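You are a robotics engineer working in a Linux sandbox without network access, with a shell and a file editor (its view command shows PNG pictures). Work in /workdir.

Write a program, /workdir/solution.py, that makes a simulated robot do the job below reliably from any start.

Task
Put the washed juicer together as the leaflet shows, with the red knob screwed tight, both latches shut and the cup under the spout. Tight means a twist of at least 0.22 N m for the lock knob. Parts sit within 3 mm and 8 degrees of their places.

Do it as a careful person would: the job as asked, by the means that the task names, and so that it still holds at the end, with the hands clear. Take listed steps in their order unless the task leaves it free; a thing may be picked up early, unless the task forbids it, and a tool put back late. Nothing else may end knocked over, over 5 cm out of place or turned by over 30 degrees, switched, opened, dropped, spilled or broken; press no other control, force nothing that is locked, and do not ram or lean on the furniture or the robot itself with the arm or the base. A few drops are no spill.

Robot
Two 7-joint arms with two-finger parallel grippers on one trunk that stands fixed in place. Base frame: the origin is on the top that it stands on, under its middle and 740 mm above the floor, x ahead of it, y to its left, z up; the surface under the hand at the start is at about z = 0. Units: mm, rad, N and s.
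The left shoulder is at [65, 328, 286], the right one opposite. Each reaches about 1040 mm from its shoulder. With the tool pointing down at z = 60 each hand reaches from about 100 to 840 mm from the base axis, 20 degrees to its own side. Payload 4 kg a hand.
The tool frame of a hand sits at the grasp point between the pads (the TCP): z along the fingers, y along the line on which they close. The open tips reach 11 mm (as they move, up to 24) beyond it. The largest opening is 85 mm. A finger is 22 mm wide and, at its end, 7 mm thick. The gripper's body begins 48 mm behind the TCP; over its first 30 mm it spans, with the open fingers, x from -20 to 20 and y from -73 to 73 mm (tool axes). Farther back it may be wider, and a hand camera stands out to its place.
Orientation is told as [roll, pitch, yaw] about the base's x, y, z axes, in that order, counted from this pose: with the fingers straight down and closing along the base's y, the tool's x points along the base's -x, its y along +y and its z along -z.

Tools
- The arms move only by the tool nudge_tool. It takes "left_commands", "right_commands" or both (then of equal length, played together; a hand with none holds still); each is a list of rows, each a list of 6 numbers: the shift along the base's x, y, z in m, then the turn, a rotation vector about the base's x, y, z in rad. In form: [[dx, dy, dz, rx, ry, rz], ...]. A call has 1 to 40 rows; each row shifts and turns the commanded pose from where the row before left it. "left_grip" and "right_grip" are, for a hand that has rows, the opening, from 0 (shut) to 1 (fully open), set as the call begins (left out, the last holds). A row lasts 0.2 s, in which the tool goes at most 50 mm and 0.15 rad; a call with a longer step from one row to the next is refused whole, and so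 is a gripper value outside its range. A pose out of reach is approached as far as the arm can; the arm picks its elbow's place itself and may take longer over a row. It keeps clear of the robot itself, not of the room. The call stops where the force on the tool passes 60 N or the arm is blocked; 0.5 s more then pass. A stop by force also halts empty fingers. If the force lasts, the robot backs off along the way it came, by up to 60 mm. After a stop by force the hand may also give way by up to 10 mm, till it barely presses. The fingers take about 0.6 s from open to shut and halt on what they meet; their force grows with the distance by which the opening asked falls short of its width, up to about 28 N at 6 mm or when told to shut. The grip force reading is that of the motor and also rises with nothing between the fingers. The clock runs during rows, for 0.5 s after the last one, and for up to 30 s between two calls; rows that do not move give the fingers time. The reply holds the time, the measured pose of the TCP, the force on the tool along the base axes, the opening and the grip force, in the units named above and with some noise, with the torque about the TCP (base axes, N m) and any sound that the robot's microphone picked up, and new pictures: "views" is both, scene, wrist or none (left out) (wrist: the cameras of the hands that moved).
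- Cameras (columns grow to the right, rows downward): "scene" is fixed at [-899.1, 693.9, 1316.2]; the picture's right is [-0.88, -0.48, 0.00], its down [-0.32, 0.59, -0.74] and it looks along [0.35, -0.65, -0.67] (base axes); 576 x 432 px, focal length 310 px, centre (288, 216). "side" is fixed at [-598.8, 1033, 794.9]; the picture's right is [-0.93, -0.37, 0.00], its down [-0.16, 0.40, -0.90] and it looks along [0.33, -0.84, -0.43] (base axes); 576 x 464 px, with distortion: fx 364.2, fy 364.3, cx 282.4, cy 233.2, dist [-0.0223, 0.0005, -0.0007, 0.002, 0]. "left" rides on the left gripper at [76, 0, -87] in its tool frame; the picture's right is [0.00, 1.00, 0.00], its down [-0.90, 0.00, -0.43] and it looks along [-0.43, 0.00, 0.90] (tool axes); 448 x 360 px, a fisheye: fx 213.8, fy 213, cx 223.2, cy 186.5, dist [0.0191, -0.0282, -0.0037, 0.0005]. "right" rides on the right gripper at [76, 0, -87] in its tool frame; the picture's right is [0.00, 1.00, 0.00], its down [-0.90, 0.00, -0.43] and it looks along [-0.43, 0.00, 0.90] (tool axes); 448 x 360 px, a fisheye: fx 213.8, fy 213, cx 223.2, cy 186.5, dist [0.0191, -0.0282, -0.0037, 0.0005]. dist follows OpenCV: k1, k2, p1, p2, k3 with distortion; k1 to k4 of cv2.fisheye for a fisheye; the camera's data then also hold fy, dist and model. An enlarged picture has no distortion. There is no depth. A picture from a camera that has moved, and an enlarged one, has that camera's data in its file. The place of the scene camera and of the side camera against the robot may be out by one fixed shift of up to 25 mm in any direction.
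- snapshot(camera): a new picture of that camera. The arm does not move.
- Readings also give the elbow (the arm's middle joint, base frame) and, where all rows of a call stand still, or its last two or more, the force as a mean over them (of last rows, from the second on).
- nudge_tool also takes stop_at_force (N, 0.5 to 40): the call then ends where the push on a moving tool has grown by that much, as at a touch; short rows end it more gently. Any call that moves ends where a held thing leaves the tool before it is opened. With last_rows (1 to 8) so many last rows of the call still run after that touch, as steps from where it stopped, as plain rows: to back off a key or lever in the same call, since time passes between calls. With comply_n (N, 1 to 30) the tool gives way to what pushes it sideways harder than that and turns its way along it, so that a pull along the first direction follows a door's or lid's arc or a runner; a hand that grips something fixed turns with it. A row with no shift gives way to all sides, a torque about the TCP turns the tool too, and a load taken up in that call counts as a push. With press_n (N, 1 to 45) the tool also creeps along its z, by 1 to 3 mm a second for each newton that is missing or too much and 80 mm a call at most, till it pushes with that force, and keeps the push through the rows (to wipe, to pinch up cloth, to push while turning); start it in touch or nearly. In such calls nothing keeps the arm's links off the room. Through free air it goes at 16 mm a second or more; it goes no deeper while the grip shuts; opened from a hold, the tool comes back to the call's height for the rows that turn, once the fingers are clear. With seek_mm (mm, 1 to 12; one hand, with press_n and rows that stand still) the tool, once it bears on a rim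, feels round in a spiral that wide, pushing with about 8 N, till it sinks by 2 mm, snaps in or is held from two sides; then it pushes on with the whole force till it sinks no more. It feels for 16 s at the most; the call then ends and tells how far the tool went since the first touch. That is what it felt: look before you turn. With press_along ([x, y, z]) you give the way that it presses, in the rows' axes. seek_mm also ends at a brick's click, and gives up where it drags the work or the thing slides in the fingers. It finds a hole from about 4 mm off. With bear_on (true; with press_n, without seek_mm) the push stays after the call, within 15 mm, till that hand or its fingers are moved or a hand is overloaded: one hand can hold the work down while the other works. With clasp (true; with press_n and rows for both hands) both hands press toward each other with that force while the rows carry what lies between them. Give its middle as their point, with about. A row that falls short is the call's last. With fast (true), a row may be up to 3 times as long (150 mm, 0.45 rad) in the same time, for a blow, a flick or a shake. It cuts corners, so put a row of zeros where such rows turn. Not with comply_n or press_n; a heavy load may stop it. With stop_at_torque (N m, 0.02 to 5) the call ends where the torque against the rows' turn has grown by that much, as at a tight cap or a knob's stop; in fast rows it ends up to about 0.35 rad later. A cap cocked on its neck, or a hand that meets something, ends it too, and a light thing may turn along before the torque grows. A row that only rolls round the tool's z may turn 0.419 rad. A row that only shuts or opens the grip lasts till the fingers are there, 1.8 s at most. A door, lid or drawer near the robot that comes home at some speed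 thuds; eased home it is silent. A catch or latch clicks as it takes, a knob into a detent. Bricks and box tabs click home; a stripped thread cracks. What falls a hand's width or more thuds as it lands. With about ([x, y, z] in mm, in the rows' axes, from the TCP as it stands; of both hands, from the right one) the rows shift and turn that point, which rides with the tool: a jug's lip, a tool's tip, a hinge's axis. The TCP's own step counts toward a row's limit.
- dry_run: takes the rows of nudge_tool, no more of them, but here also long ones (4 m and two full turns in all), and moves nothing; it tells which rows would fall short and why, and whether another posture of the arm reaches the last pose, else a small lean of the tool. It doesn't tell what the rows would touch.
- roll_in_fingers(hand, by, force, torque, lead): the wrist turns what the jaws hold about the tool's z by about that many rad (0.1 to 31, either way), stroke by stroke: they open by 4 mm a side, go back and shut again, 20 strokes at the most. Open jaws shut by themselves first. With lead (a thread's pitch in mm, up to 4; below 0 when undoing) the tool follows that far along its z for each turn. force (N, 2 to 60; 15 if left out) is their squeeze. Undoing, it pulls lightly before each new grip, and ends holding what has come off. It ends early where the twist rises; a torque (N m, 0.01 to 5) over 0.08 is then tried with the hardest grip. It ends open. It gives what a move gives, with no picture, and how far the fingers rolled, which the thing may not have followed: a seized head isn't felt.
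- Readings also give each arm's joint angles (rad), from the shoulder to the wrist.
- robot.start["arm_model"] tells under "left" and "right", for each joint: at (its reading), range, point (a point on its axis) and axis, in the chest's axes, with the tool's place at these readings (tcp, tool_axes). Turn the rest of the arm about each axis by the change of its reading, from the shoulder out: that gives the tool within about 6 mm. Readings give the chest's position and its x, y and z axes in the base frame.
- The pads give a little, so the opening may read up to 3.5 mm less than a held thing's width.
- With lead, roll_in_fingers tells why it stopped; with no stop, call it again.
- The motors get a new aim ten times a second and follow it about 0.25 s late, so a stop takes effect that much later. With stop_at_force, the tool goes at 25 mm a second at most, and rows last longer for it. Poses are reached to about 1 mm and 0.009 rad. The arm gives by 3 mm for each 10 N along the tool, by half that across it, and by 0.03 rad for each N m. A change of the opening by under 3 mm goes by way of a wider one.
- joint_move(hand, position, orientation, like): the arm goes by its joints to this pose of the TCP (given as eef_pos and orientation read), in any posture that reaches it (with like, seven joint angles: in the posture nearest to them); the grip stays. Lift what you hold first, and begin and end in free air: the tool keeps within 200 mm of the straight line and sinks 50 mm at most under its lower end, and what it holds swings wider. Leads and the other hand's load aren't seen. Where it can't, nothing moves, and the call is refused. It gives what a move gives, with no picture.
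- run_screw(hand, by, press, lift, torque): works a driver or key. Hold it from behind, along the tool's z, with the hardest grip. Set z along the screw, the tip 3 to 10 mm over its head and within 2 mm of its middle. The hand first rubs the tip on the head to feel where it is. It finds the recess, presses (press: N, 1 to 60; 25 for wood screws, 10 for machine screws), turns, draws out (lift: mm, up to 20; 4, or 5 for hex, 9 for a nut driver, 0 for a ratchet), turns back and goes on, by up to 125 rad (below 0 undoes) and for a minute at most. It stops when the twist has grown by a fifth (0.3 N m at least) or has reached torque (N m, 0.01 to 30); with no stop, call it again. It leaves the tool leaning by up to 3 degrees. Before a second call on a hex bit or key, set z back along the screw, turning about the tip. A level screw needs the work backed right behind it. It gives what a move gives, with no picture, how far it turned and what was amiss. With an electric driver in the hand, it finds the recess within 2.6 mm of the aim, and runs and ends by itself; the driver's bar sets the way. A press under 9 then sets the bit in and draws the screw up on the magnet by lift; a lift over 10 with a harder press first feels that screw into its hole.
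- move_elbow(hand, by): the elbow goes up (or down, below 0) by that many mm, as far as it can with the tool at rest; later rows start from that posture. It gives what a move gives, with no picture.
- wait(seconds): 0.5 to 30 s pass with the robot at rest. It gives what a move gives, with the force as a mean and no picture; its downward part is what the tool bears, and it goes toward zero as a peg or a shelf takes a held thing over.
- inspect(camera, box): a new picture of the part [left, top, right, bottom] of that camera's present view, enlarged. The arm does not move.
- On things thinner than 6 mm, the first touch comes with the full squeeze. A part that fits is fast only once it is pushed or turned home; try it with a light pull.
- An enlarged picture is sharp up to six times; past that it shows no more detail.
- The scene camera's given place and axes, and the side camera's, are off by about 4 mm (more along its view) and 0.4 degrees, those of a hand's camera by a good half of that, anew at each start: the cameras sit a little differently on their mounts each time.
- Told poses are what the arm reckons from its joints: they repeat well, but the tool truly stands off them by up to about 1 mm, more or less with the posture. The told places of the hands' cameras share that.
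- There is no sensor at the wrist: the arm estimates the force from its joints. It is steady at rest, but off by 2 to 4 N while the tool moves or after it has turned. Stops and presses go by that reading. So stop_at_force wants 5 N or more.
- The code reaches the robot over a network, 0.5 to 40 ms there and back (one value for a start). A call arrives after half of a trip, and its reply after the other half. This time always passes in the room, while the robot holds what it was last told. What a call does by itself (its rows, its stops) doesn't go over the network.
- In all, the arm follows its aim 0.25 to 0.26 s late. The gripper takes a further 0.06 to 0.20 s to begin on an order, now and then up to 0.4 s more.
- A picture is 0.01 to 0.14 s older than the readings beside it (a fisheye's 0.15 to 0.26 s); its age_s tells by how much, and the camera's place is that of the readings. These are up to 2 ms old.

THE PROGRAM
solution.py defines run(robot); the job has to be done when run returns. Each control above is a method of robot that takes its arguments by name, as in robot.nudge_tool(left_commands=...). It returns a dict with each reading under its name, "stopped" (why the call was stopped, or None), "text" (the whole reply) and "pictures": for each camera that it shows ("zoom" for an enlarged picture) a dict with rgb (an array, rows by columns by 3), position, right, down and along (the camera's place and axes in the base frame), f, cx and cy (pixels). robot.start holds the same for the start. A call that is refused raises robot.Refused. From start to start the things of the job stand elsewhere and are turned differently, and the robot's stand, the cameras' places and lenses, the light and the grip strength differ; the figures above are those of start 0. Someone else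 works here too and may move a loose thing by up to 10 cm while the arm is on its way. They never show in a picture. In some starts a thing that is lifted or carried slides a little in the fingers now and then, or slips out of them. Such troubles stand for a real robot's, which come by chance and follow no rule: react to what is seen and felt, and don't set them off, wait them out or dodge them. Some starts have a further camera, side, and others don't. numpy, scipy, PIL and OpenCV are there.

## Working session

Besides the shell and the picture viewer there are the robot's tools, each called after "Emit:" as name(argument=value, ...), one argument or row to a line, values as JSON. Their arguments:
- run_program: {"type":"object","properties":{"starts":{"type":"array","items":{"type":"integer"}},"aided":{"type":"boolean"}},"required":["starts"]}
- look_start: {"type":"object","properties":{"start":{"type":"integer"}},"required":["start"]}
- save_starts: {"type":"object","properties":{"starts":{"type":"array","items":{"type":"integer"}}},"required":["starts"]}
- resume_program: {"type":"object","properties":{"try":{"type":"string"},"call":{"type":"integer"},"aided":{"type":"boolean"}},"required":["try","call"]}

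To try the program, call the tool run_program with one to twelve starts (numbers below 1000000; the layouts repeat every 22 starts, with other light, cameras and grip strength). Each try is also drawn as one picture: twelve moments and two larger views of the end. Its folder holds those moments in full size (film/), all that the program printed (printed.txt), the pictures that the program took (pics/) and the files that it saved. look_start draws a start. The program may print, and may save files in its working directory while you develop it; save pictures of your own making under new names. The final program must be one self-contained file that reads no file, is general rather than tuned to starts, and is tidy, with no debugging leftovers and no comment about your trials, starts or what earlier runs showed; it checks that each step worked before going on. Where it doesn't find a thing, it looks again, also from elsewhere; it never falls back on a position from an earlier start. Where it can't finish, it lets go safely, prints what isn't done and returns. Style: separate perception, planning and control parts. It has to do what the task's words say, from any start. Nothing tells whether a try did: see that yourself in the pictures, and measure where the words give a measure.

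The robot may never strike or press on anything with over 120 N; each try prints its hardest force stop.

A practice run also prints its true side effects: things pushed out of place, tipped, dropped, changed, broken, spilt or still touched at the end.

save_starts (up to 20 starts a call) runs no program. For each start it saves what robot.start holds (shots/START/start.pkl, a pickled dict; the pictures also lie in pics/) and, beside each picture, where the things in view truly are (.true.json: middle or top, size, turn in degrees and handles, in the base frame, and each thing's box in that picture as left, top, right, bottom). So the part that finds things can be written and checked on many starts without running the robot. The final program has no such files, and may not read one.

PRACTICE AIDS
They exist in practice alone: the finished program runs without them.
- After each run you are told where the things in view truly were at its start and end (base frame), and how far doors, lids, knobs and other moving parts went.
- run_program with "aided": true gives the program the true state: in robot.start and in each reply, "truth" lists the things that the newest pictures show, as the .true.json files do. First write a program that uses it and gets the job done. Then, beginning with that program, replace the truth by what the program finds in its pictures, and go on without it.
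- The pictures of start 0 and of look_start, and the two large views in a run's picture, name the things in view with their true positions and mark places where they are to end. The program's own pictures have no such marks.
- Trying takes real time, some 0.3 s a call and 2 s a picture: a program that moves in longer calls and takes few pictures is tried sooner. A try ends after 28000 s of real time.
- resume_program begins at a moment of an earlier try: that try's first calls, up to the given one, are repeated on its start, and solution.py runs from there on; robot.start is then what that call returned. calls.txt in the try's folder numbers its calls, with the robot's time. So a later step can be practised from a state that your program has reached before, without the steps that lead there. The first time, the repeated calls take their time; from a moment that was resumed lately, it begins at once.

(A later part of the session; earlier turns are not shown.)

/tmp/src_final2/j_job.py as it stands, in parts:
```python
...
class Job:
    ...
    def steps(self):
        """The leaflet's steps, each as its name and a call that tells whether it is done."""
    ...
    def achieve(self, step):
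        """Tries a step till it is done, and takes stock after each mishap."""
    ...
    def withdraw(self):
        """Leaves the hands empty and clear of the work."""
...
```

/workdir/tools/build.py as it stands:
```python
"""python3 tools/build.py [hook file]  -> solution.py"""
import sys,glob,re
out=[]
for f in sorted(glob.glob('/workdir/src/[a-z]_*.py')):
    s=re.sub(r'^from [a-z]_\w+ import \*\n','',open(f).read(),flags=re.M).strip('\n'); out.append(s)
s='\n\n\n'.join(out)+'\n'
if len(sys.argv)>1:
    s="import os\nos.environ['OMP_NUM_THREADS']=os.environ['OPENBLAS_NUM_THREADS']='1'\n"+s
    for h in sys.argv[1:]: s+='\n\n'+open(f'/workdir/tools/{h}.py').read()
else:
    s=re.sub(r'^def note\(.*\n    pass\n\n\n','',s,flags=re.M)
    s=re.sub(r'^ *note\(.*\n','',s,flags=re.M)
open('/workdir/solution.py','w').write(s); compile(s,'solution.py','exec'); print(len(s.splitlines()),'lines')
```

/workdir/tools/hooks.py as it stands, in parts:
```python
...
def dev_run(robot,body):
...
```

```bash
cd /workdir; cat src/g_control.py | sed -n 1,260p; grep -n "def sight_seat" -B30 -A30 src/i_looking.py
```

```text
from f_planning import *

# ======================================================================================
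# Control, part 1: one hand
# ======================================================================================

ROWS_PER_CALL = 40
STILL = [0.0] * 6
LEAST_HOLD = 3.0
Load = collections.namedtuple("Load", "part pose grasp")


class Mishap(Exception):
    """Something did not go as planned; another try may work."""


class Stopped(Mishap):
    """A hand met something on its way."""

    def __init__(self, hand):
        super().__init__(f"the {hand.name} hand met something")


class Lost(Exception):
    """The job cannot be finished."""


def rows_along(poses, step, spin):
    """Rows through the poses, of up to `step` mm and `spin` rad each, that start and end gently."""
    marks = np.cumsum([0] + [max(distance / step, angle / spin, 1e-9) for distance, angle in map(gap, poses, poses[1:])])
    shares = np.ones(1) if marks[-1] <= 1 else np.r_[0.5, np.ones(math.ceil(marks[-1]) - 1), 0.5]
    places = np.interp(np.cumsum(shares) / shares.sum() * marks[-1], marks, np.arange(len(poses)))
    index = np.minimum(places.astype(int), len(poses) - 2)
    stops = [poses[0]] + [between(poses[k], poses[k + 1], place - k) for k, place in zip(index, places)]
    return [[*map(float, (b[:3, 3] - a[:3, 3]) / 1000), *map(float, rotvec(b[:3, :3] @ a[:3, :3].T))]
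            for a, b in zip(stops, stops[1:])]


class Hand:
    """One arm with its gripper and its camera."""

    def __init__(self, robot, name):
        self.robot, self.name = robot, name
        self.load = None
        self.mount, self.calibrated = np.eye(4), False
        self.read(robot.start)
        self.lens = robot.start["pictures"][name]
        self.camera = inverse(self.tool) @ camera_pose(self.lens)

    def read(self, reply):
        own = {key[len(self.name) + 1:]: value for key, value in reply.items() if key.startswith(self.name + "_")}
        self.tool = frame(own["eef_pos"], Rotation.from_euler("xyz", own["orientation"]).as_matrix() @ TOOL_DOWN)
        self.posture, self.elbow = np.array(own["joint angles"]), np.array(own["elbow"])
        self.width, self.grip_force = own["width"], own["grip_force"]
        self.stopped, self.heard = reply.get("stopped") or "", str(reply.get("heard") or "")
        if self.load is not None and ("left the tool" in self.stopped or self.width < self.load.grasp.width / 3
                                      or self.grip_force < LEAST_HOLD / 3):
            part, self.load = self.load.part, None
            raise Mishap(f"the {part.name} slipped out of the fingers")

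    def nudge(self, rows, opening=None, **options):
        if opening is not None:
            options[f"{self.name}_grip"] = float(np.clip(opening / FULL_OPENING, 0, 1))
        try:
            reply = self.robot.nudge_tool(**{f"{self.name}_commands": rows}, **options)
        except self.robot.Refused as refusal:
            raise Mishap(f"the robot refused a move: {refusal}") from refusal
        self.read(reply)

    def grip(self, opening):
        self.nudge([STILL], opening)

    def clasp(self, width, squeeze):
        """Shuts the fingers by `squeeze` past the width of a thing, and by a little more if that gives no hold."""
        self.grip(width - squeeze)
        if self.grip_force < LEAST_HOLD:
            self.grip(width - squeeze - 3.1)

    def ease_off(self, width):
        """Takes the squeeze off by steps, so that a thing that hangs loosely is not set swinging."""
        for opening in (width - 2.7, width + 0.5):
            self.grip(opening)

    def wait(self, seconds):
        self.read(self.robot.wait(seconds=seconds))

    def follow(self, poses, step=42.0, spin=0.135, opening=None, **options):
        """Runs through the poses; tells whether nothing stopped the hand."""
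        rows = rows_along([self.tool, *poses], step, spin)
        for k in range(0, len(rows), ROWS_PER_CALL):
            self.nudge(rows[k:k + ROWS_PER_CALL], None if k else opening, **options)
            if self.stopped:
                return False
        return True

    def go(self, pose, step=25.0, within=0.45, **options):
        """Moves straight to the pose and corrects what is left over."""
        for _ in range(3):
            distance, angle = gap(self.tool, pose)
            if distance < within and angle < within / 60:
                break
            if not self.follow([pose], step, 0.11, **options):
                raise Stopped(self)
        if gap(self.tool, pose)[0] > 4:
            raise Mishap(f"the {self.name} hand falls short of its aim")

    def swing(self, pose, posture):
        """Moves by the joints; tells whether the robot found a way."""
        orientation = Rotation.from_matrix(pose[:3, :3] @ TOOL_DOWN).as_euler("xyz")
        try:
            self.read(self.robot.joint_move(hand=self.name, position=pose[:3, 3].tolist(),
                                            orientation=orientation.tolist(), like=posture.tolist()))
        except self.robot.Refused:
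            return False
        if self.stopped:
            raise Stopped(self)
        return True

    def press(self, direction, force, rows=5, **options):
        self.nudge([STILL] * rows, press_n=force, press_along=unit(direction).tolist(), **options)

    def roll(self, by, torque, lead):
        """Turns what is between the fingers, stroke by stroke; tells by how much."""
        reply = self.robot.roll_in_fingers(hand=self.name, by=by, force=15, torque=torque, lead=lead)
        self.read(reply)
        return abs(reply["fingers rolled"])

    def holding_at(self, pose):
        """The tool's pose that puts its load at `pose`."""
        return pose @ inverse(self.load.pose)

    def picture(self, middle, half):
        """An enlarged view of the square about `middle`, both given as tangents from the camera's axis."""
        along = np.linspace(-half, half, 9)
        sides = middle + np.array([[(-half, t) for t in along], [(t, -half) for t in along],
                                   [(half, t) for t in along], [(t, half) for t in along]])
        off_axis = np.arctan(np.linalg.norm(sides, axis=-1, keepdims=True))
        bent = off_axis * np.polyval([*self.lens["dist"][::-1], 1], off_axis ** 2)
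        pixels = unit(sides) * bent * (self.lens["f"], self.lens["fy"]) + (self.lens["cx"], self.lens["cy"])
        size = np.array(self.lens["rgb"].shape[1::-1])
        low = np.clip((pixels[0, :, 0].max(), pixels[1, :, 1].max()), 4, size - 28)
        high = np.clip((pixels[2, :, 0].min(), pixels[3, :, 1].min()), low + 24, size - 4)
        reply = self.robot.inspect(camera=self.name, box=np.r_[low, high].round().astype(int).tolist())
        fingers = hand_shape(round(min(self.width, FULL_OPENING)), 8, 0.8).solid(self.tool)
        return View(reply["pictures"]["zoom"], self.mount, fingers)

    def look(self, points, margin):
        """An enlarged view of the points and of all within `margin` of them."""
        local = apply(inverse(self.tool @ self.camera @ self.mount), np.reshape(points, (-1, 3)))
        local = (local[:, None] + margin * np.vstack([np.eye(3), -np.eye(3)])).reshape(-1, 3)
        tangents = np.clip(local[:, :2] / np.maximum(local[:, 2:], 20), (-1.3, -1.15), (1.3, 0.9))
        return self.picture((tangents.min(0) + tangents.max(0)) / 2, max(np.ptp(tangents, axis=0).max() / 2, 0.1))
224-        scene, views = self.scene, []
225-        name, tools = plan_viewpoints(scene, part)
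226-        hand, pose = self.ready(name), scene.pose(part)
227-        for tool in tools[::1 if hand.posture[6] < 0 else -1]:
228-            self.arms.travel(hand, tool, FULL_OPENING)
229-            hand.nudge([STILL])
230-            views.append(self.look(hand, apply(pose, part.box), 30))
231-        found = scrutinise(views, part, pose, scene.solids(pose[:3, 3], [part.name])) if views else Finding(pose, 0.0, 0)
232-        note("examined", part, found, len(views))
233-        if found.score < LIKELY:
234-            self.doubt(part)
235-            raise Mishap(f"the {part.name} is not where it seemed to be")
236-        scene.put(part, found.pose)
237-        self.upset.discard(part)
238-
239-    def sight_assembly(self, hand, points, margin):
240-        """Measures the juicer as built so far, in a wide view and a close one of the points; gives these views."""
241-        scene = self.scene
242-        motor = scene.pose(MOTOR)
243-        motor = upright(*motor[:2, 3], 0, yaw_of(motor))
244-        views = [self.look(hand, apply(motor, (10, -40, 100)), 150), self.look(hand, points, margin)]
245-        shape, others = scene.assembly_shape(), scene.solids(motor[:3, 3], scene.assembly)
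246-        for span, swing in ((8, 0.04), (110, 0.5)):
247-            found = locate(views, shape, motor, span, swing, (4, 4, 0.35, 0.002, 0.002, 0.03), others)
248-            note("assembly", MOTOR, found)
249-            if found.score > DOUBTFUL:
250-                scene.move(MOTOR, found.pose)
251-                return views
252-        raise Mishap("the juicer is not where it was")
253-
254:    def sight_seat(self, hand, part):
255-        """Measures the juicer, and then the mate of the part more closely."""
256-        scene, mate = self.scene, part.mate
257-        seat = scene.seats(part)[0]
258-        views = self.sight_assembly(hand, seat[:3, 3] + UP * min(part.height, part.mouth), min(part.radius + 25, 90))
259-        others = scene.solids(seat[:3, 3], [mate.name])
260-        pose = fit(views, mate.shape, scene.pose(mate), (0.8, 0.8, 0.3, 0.002, 0.002, 0.03), others, (3, 2, 1.5))
261-        note("mate", mate, Finding(pose, *agreement(views, mate.shape, pose, others)))
262-        scene.move(mate, pose)
263-
264-    def sight_load(self, hand):
265-        """Measures how the part sits in the fingers; tells whether it could be made out."""
266-        part, held, grasp = hand.load
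267-        pose = hand.tool @ held
268-        found = locate_held(hand.look(apply(pose, part.box), 6), part, pose, hand.tool)
269-        note("load", part, found, "slid", (inverse(hand.tool) @ found.pose @ grasp.tool)[:3, 3], rotvec((inverse(hand.tool) @ found.pose @ grasp.tool)[:3, :3]) * 57.3, hand.width)
270-        if found.score > FAINT:
271-            hand.load = Load(part, inverse(hand.tool) @ found.pose, grasp)
272-        return found.score > FAINT
273-
274-    def is_home(self, hand, part):
275-        """Measures a part that was let go at its seat, and tells whether it sits there."""
276-        scene = self.scene
277-        for margin in (10, 30):
278-            views = self.sight_assembly(hand, apply(scene.pose(part), part.box), margin)
279-            seat = scene.nearest_seat(part, scene.pose(part))
280-            found = locate_seated(views, part, seat, scene.solids(seat[:3, 3], [part.name]))
281-            distance, angle = gap(seat @ shift(*part.middle), found.pose @ shift(*part.middle))
282-            note("check", part, found, (inverse(seat) @ found.pose @ shift(*part.middle))[:3, 3] - part.middle, distance, angle)
283-            if found.score > FAINT:
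284-                home = distance < part.within[0] and angle < part.within[1]
```

```bash
cd /workdir; cat tools/x1.py; echo ----; grep -n "^class Part" -A32 src/c_models.py | cut -c1-200; cat tools/x9.py | head -30; sed -n 60,110p runs/034_start158/calls.txt | tr '\n' ';'; echo; sed -n 50,110p runs/033_start151/calls.txt | tr '\n' ';'
```

```text
def run(robot): dev_run(robot,Job.work)
----
118:class Part:
119-    """A loose part. Its origin is at the middle of its foot; `seat` is its place in the frame of its `mate`.
120-
121-    period: the turn after which it fits again, 0 for a round part
122-    hover, mouth: from how high it comes to its seat, and how far from home it begins to fit closely
123-    thread: how far it goes in by screwing
124-    play: how far it may stay out of its seat along x, y and z if it is not home
125-    within: the distance and the angle from its seat up to which it is taken to be home
126-    push: the force that presses it home
127-    squeeze: by how much the fingers close past its width
128-    waists: where it can be pinched when it has fallen over (see `waist`)
129-    twins: turns about its middle after which it looks nearly the same
130-    key: the few edges that tell how it is turned, if it looks round otherwise (see `Shape.showing`)
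131-    tint, badge: its colour (see View.tint), and the shape of a green mark on its top
132-    dents: spots on its foot or its top, each with whether it is a hole that looks dark
133-    """
134-
135-    def __init__(self, name, shape, grasps=(), mate=None, seat=(0, 0, 0), period=2 * math.pi, hover=0.0, mouth=0.0,
136-                 thread=0.0, play=(0.8, 0.8, 5), within=(2.7, 0.1), push=12.0, squeeze=FULL_OPENING, waists=(), twins=(),
137-                 key=None, tint=GREY, badge=None, dents=()):
138-        self.name, self.shape, self.grasps, self.mate = name, shape, list(grasps), mate
139-        self.seat, self.period, self.hover, self.mouth, self.thread = shift(*seat), period, hover, mouth, thread
140-        self.play, self.within, self.push, self.squeeze = np.array(play, float), within, push, squeeze
141-        self.tint, self.badge, self.dents = tint, badge, dents
142-        corners = shape.triangles.reshape(-1, 3)
143-        self.middle = (corners.min(0) + corners.max(0)) / 2
144-        self.radius = np.linalg.norm(corners - self.middle, axis=1).max()
145-        self.height = corners[:, 2].max()
146-        self.box = self.middle + CUBE_CORNERS * (corners.max(0) - self.middle)
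147-        self.waists, self.rests, self.key = waists, rests_of(shape, period), key and shape.showing(key)
148-        self.twins = [shift(*self.middle) @ twin @ shift(*-self.middle) for twin in twins]
149-
150-    def look_alikes(self, pose):
# practice only: drops parts on purpose and recovers them, without assembling
_s=start_number(); RNG=np.random.default_rng(_s); TRIES_PER_STEP=8
LIST=[(DRAWER,CUP,DRAWER)[_s%3],(TIP,TIP,PUSHER,KNOB)[_s%4],(KNOB,CUP,DISH,COUPLING,PUSHER)[_s%5],(COLLAR,DISH,BASKET,DRAWER,KNOB,COUPLING,CUP)[_s%7]]
def truth_of(part): return DEV.truth[TRUE_NAME[part.name][0]]
def drop(job,part):
    sc=job.scene; P=[p for _,p in Handling(sc,part,sc.pose(part)).picks(6) if p.grasp.fits]
    if not P: note('NO PICK',part); return None
    if not job.take(part,P[0]): return False
    hand=job.arms.busy; to=unit((sc.pose(MOTOR)[:3,3]-hand.tool[:3,3])*(1,1,0)); at=(hand.tool@hand.load.pose)[:3,3]
    hand.follow([shift(z=RNG.uniform(10,70))@hand.tool],20); hand.load=None
    hand.nudge(rows_along([hand.tool,shift(*to*60+UP*50)@hand.tool],RNG.uniform(15,30),.1)[:4],min(85,hand.width+(25 if part is not BASKET else 6))); hand.nudge([STILL]*8)
    hand.robot.snapshot(camera=hand.name); hand.robot.snapshot(camera='scene')
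    t=truth_of(part); note('DROP',part,'from',at,'to',t['centre'],'tilt',t['tilt'],'age',DEV.calls-t['call'])
    return True
def body(job):
    sc=job.scene; job.achieve(job.get_ready)
    for part in LIST:
        state={'dropped':False}
        def step():
            if not state['dropped']:
                r=drop(job,part)
                if r is None: return True
                if not r: return False
                state['dropped']=True; raise Mishap('dropped')
            if part in job.lookout.upset: job.lookout.examine(part)
            if is_upright(sc.pose(part)):
                note('DONE',part,Finding(sc.pose(part),0,0),'plan',bool(Handling(sc,part,sc.pose(part)).picks(1))); return True
            move=plan_step(sc,part,job.failed[part]); plan=plan_clearing(sc,part) if move is None else (part,move)
            if plan is None: raise Lost('no plan')
            job.carry_out(*plan); return False
60 120.5 s inspect;61 120.5 s inspect;62 123.5 s joint_move;63 124.2 s nudge_tool;64 124.2 s inspect;65 124.3 s inspect;66 129.1 s joint_move;67 129.8 s nudge_tool;68 129.9 s inspect;69 132.3 s joint_move;70 133.0 s nudge_tool;71 133.0 s inspect;72 135.7 s joint_move;73 136.4 s nudge_tool;74 136.4 s inspect;75 142.8 s joint_move;76 143.6 s nudge_tool;77 143.6 s inspect;78 180.5 s joint_move;79 181.8 s nudge_tool;80 181.9 s inspect;81 182.1 s inspect;82 183.6 s nudge_tool;83 183.6 s inspect;84 186.1 s nudge_tool;85 187.2 s nudge_tool;86 189.1 s nudge_tool;87 189.2 s inspect;88 194.6 s joint_move;89 195.5 s joint_move;90 195.5 s inspect;91 196.3 s inspect;92 196.3 s inspect;93 202.3 s nudge_tool;94 203.0 s nudge_tool;95 203.7 s nudge_tool;96 209.4 s nudge_tool;97 211.0 s nudge_tool;98 212.8 s nudge_tool;99 214.1 s nudge_tool;100 215.3 s nudge_tool;101 215.3 s inspect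;102 215.3 s inspect;103 223.5 s joint_move;104 224.8 s joint_move;105 229.5 s joint_move;106 233.4 s joint_move;107 234.1 s nudge_tool;108 234.2 s inspect;109 234.2 s inspect;110 241.0 s joint_move;
50 100.3 s inspect;51 107.9 s joint_move;52 109.1 s nudge_tool;53 109.1 s inspect;54 109.2 s inspect;55 110.7 s nudge_tool;56 110.8 s inspect;57 113.3 s nudge_tool;58 114.4 s nudge_tool;59 116.3 s nudge_tool;60 116.4 s inspect;61 122.6 s joint_move;62 124.9 s joint_move;63 124.9 s inspect;64 125.5 s inspect;65 125.5 s inspect;66 127.5 s nudge_tool;67 132.2 s nudge_tool;68 133.0 s nudge_tool;69 133.7 s nudge_tool;70 139.8 s nudge_tool;71 141.3 s nudge_tool;72 142.7 s nudge_tool;73 144.0 s nudge_tool;74 145.2 s nudge_tool;75 145.2 s inspect;76 145.2 s inspect;77 152.3 s joint_move;78 153.6 s nudge_tool;79 153.7 s inspect;80 155.1 s nudge_tool;81 155.2 s inspect;82 157.6 s nudge_tool;83 158.7 s nudge_tool;84 160.7 s nudge_tool;85 160.7 s inspect;86 164.3 s joint_move;87 165.8 s joint_move;88 165.9 s inspect;89 166.6 s inspect;90 166.6 s inspect;91 172.3 s nudge_tool;92 173.0 s nudge_tool;93 173.8 s nudge_tool;94 175.7 s nudge_tool;95 176.7 s nudge_tool;96 178.0 s nudge_tool;97 179.1 s nudge_tool;98 179.1 s inspect;99 179.2 s inspect;100 181.9 s joint_move;101 183.2 s joint_move;102 184.3 s nudge_tool;103 184.4 s inspect;104 185.9 s nudge_tool;105 185.9 s inspect;106 188.4 s nudge_tool;107 189.6 s nudge_tool;108 191.5 s nudge_tool;109 191.5 s inspect;110 194.5 s joint_move;
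```

```bash
cd /workdir; cat > tools/x10.py <<'EOF'
def body(job):
    for name,step in job.steps()[:2]: job.achieve(step)
    job.withdraw()
def run(robot): dev_run(robot,body)
EOF
python3 tools/build.py hooks x10
```

```text
2903 lines
```

Emit:
run_program(
  starts=[151,158,169],
  aided=true,
)

```text
start 151: the program ran to its end; ended at 361 s after 160 calls; force stops 0; side effects: none; picture: runs/035_start151/film.png
truly, at the start (base frame, mm): juicer motor unit middle [340.0, -330.0, 72.0], turned -96.0 degrees; pulp drawer middle [167.0, -619.0, 39.0], turned 137.0 degrees; juice bowl middle [371.0, -591.0, 23.0], turned -96.0 degrees; seal collar middle [78.0, -111.0, 8.0], turned 128.0 degrees; drive coupling middle [123.0, -215.0, 8.0], turned 1.0 degrees; mesh basket middle [581.0, -138.0, 19.0], turned 164.0 degrees; juicer cover middle [449.0, 126.0, 40.0], turned -83.0 degrees; feed dish middle [341.0, -106.0, 15.0], turned -132.0 degrees; food pusher middle [164.0, 22.0, 43.0], turned -66.0 degrees; spout tip middle [67.0, 115.0, 13.0], turned 144.0 degrees; tasting cup middle [128.0, -453.0, 40.0], turned 1.0 degrees; lock knob middle [515.0, -421.0, 11.0], turned -122.0 degrees; juicer leaflet middle [647.0, -450.0, 133.0], turned -90.0 degrees; right lid latch middle [300.0, -415.0, 106.0], turned to 30.0 degrees (shut 0.0, open 30.0); left lid latch middle [322.0, -183.0, 106.0], turned to 30.0 degrees (shut 0.0, open 30.0); cane trough middle [500.0, 350.0, 12.0], turned -90.0 degrees
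truly, at the end (base frame, mm): juicer motor unit middle [341.0, -328.0, 72.0], turned -97.0 degrees; pulp drawer middle [256.0, -290.0, 49.0], turned -97.0 degrees; juice bowl middle [371.0, -591.0, 23.0], turned -96.0 degrees; seal collar middle [78.0, -111.0, 8.0], turned 128.0 degrees; drive coupling middle [123.0, -215.0, 8.0], turned 1.0 degrees; mesh basket middle [581.0, -138.0, 19.0], turned 164.0 degrees; juicer cover middle [449.0, 126.0, 40.0], turned -83.0 degrees; feed dish middle [341.0, -106.0, 15.0], turned -132.0 degrees; food pusher middle [164.0, 22.0, 43.0], turned -66.0 degrees; spout tip middle [67.0, 115.0, 13.0], turned 144.0 degrees; tasting cup middle [128.0, -453.0, 40.0], turned 1.0 degrees; lock knob middle [515.0, -421.0, 11.0], turned -122.0 degrees; bridge bar middle [195.0, 643.0, 8.0], turned 0.0 degrees; bridge bar middle [195.0, 765.0, 8.0], turned 0.0 degrees; thumb nut middle [195.0, 553.0, 8.0], turned -90.0 degrees; right lid latch middle [299.0, -413.0, 106.0], turned to 30.0 degrees (shut 0.0, open 30.0)
truly, parts that move: right lid latch turns from 0 (shut) to 30 (open) degrees: 30 at the start, 30 to 30 on the way, 30 at the end; left lid latch turns from 0 (shut) to 30 (open) degrees: 30 at the start, 30 to 30 on the way, 30 at the end
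Trying again: the right hand met something.
clock 361 real 524 cpu 167 mem 292

start 158: the program ran to its end; ended at 234 s after 103 calls; force stops 0; side effects: none; picture: runs/035_start158/film.png
truly, at the start (base frame, mm): juicer motor unit middle [352.0, -297.0, 72.0], turned -84.0 degrees; pulp drawer middle [134.0, -463.0, 39.0], turned -177.0 degrees; juice bowl middle [329.0, -593.0, 23.0], turned -173.0 degrees; seal collar middle [161.0, -34.0, 8.0], turned -137.0 degrees; drive coupling middle [124.0, 52.0, 8.0], turned -64.0 degrees; mesh basket middle [546.0, -72.0, 19.0], turned 92.0 degrees; juicer cover middle [454.0, 242.0, 40.0], turned -82.0 degrees; feed dish middle [350.0, -77.0, 15.0], turned -113.0 degrees; food pusher middle [196.0, 276.0, 43.0], turned -41.0 degrees; spout tip middle [289.0, 31.0, 13.0], turned -102.0 degrees; tasting cup middle [148.0, -204.0, 40.0], turned 36.0 degrees; lock knob middle [141.0, -368.0, 11.0], turned 11.0 degrees; juicer leaflet middle [606.0, -457.0, 133.0], turned -94.0 degrees; right lid latch middle [329.0, -389.0, 106.0], turned to 30.0 degrees (shut 0.0, open 30.0); left lid latch middle [306.0, -157.0, 106.0], turned to 30.0 degrees (shut 0.0, open 30.0)
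truly, at the end (base frame, mm): juicer motor unit middle [352.0, -297.0, 72.0], turned -84.0 degrees; pulp drawer middle [261.0, -280.0, 49.0], turned -85.0 degrees; juice bowl middle [329.0, -593.0, 23.0], turned -173.0 degrees; seal collar middle [161.0, -34.0, 8.0], turned -137.0 degrees; drive coupling middle [124.0, 52.0, 8.0], turned -64.0 degrees; mesh basket middle [546.0, -72.0, 19.0], turned 92.0 degrees; juicer cover middle [454.0, 242.0, 40.0], turned -82.0 degrees; feed dish middle [350.0, -77.0, 15.0], turned -113.0 degrees; food pusher middle [196.0, 276.0, 43.0], turned -41.0 degrees; spout tip middle [289.0, 31.0, 13.0], turned -102.0 degrees; tasting cup middle [148.0, -204.0, 40.0], turned 36.0 degrees; lock knob middle [141.0, -368.0, 11.0], turned 11.0 degrees; thumb nut middle [195.0, 653.0, 8.0], turned -90.0 degrees; bridge bar middle [195.0, 743.0, 8.0], turned 0.0 degrees; thumb nut middle [195.0, 597.0, 8.0], turned -90.0 degrees; thumb nut middle [195.0, 541.0, 8.0], turned -90.0 degrees
truly, parts that move: right lid latch turns from 0 (shut) to 30 (open) degrees: 30 at the start, 30 to 30 on the way, 30 at the end; left lid latch turns from 0 (shut) to 30 (open) degrees: 30 at the start, 30 to 30 on the way, 30 at the end
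Trying again: the lock knob is not where it was.
clock 234 real 310 cpu 84 mem 294

start 169: the program ran to its end; ended at 146 s after 78 calls; force stops 0; side effects: none; picture: runs/035_start169/film.png
truly, at the start (base frame, mm): juicer motor unit middle [324.0, -333.0, 72.0], turned -97.0 degrees; pulp drawer middle [145.0, -742.0, 39.0], turned -163.0 degrees; juice bowl middle [334.0, -589.0, 23.0], turned -92.0 degrees; seal collar middle [26.0, -112.0, 8.0], turned -165.0 degrees; drive coupling middle [87.0, -14.0, 8.0], turned -82.0 degrees; mesh basket middle [575.0, -174.0, 19.0], turned 63.0 degrees; juicer cover middle [429.0, 86.0, 40.0], turned 90.0 degrees; feed dish middle [269.0, -86.0, 15.0], turned -74.0 degrees; food pusher middle [186.0, 113.0, 43.0], turned -36.0 degrees; spout tip middle [50.0, -233.0, 13.0], turned -6.0 degrees; tasting cup middle [92.0, -519.0, 40.0], turned -113.0 degrees; lock knob middle [42.0, -448.0, 11.0], turned -168.0 degrees; right lid latch middle [281.0, -418.0, 106.0], turned to 30.0 degrees (shut 0.0, open 30.0); juicer leaflet middle [590.0, -515.0, 133.0], turned -90.0 degrees; left lid latch middle [310.0, -186.0, 106.0], turned to 30.0 degrees (shut 0.0, open 30.0)
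truly, at the end (base frame, mm): juicer motor unit middle [324.0, -333.0, 72.0], turned -97.0 degrees; pulp drawer middle [239.0, -295.0, 49.0], turned -97.0 degrees; juice bowl middle [334.0, -589.0, 23.0], turned -92.0 degrees; seal collar middle [26.0, -112.0, 8.0], turned -165.0 degrees; drive coupling middle [87.0, -14.0, 8.0], turned -82.0 degrees; mesh basket middle [575.0, -174.0, 19.0], turned 63.0 degrees; juicer cover middle [429.0, 86.0, 40.0], turned 90.0 degrees; feed dish middle [269.0, -86.0, 15.0], turned -74.0 degrees; food pusher middle [186.0, 113.0, 43.0], turned -36.0 degrees; spout tip middle [50.0, -233.0, 13.0], turned -6.0 degrees; tasting cup middle [92.0, -519.0, 40.0], turned -113.0 degrees; lock knob middle [42.0, -448.0, 11.0], turned -168.0 degrees; bridge bar middle [145.0, 715.0, 8.0], turned 0.0 degrees; bridge bar middle [145.0, 593.0, 8.0], turned 0.0 degrees; right lid latch middle [281.0, -418.0, 106.0], turned to 30.0 degrees (shut 0.0, open 30.0); thumb nut middle [145.0, 503.0, 8.0], turned -90.0 degrees
truly, parts that move: right lid latch turns from 0 (shut) to 30 (open) degrees: 30 at the start, 30 to 30 on the way, 30 at the end; left lid latch turns from 0 (shut) to 30 (open) degrees: 30 at the start, 30 to 30 on the way, 30 at the end
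clock 146 real 197 cpu 34 mem 292
```

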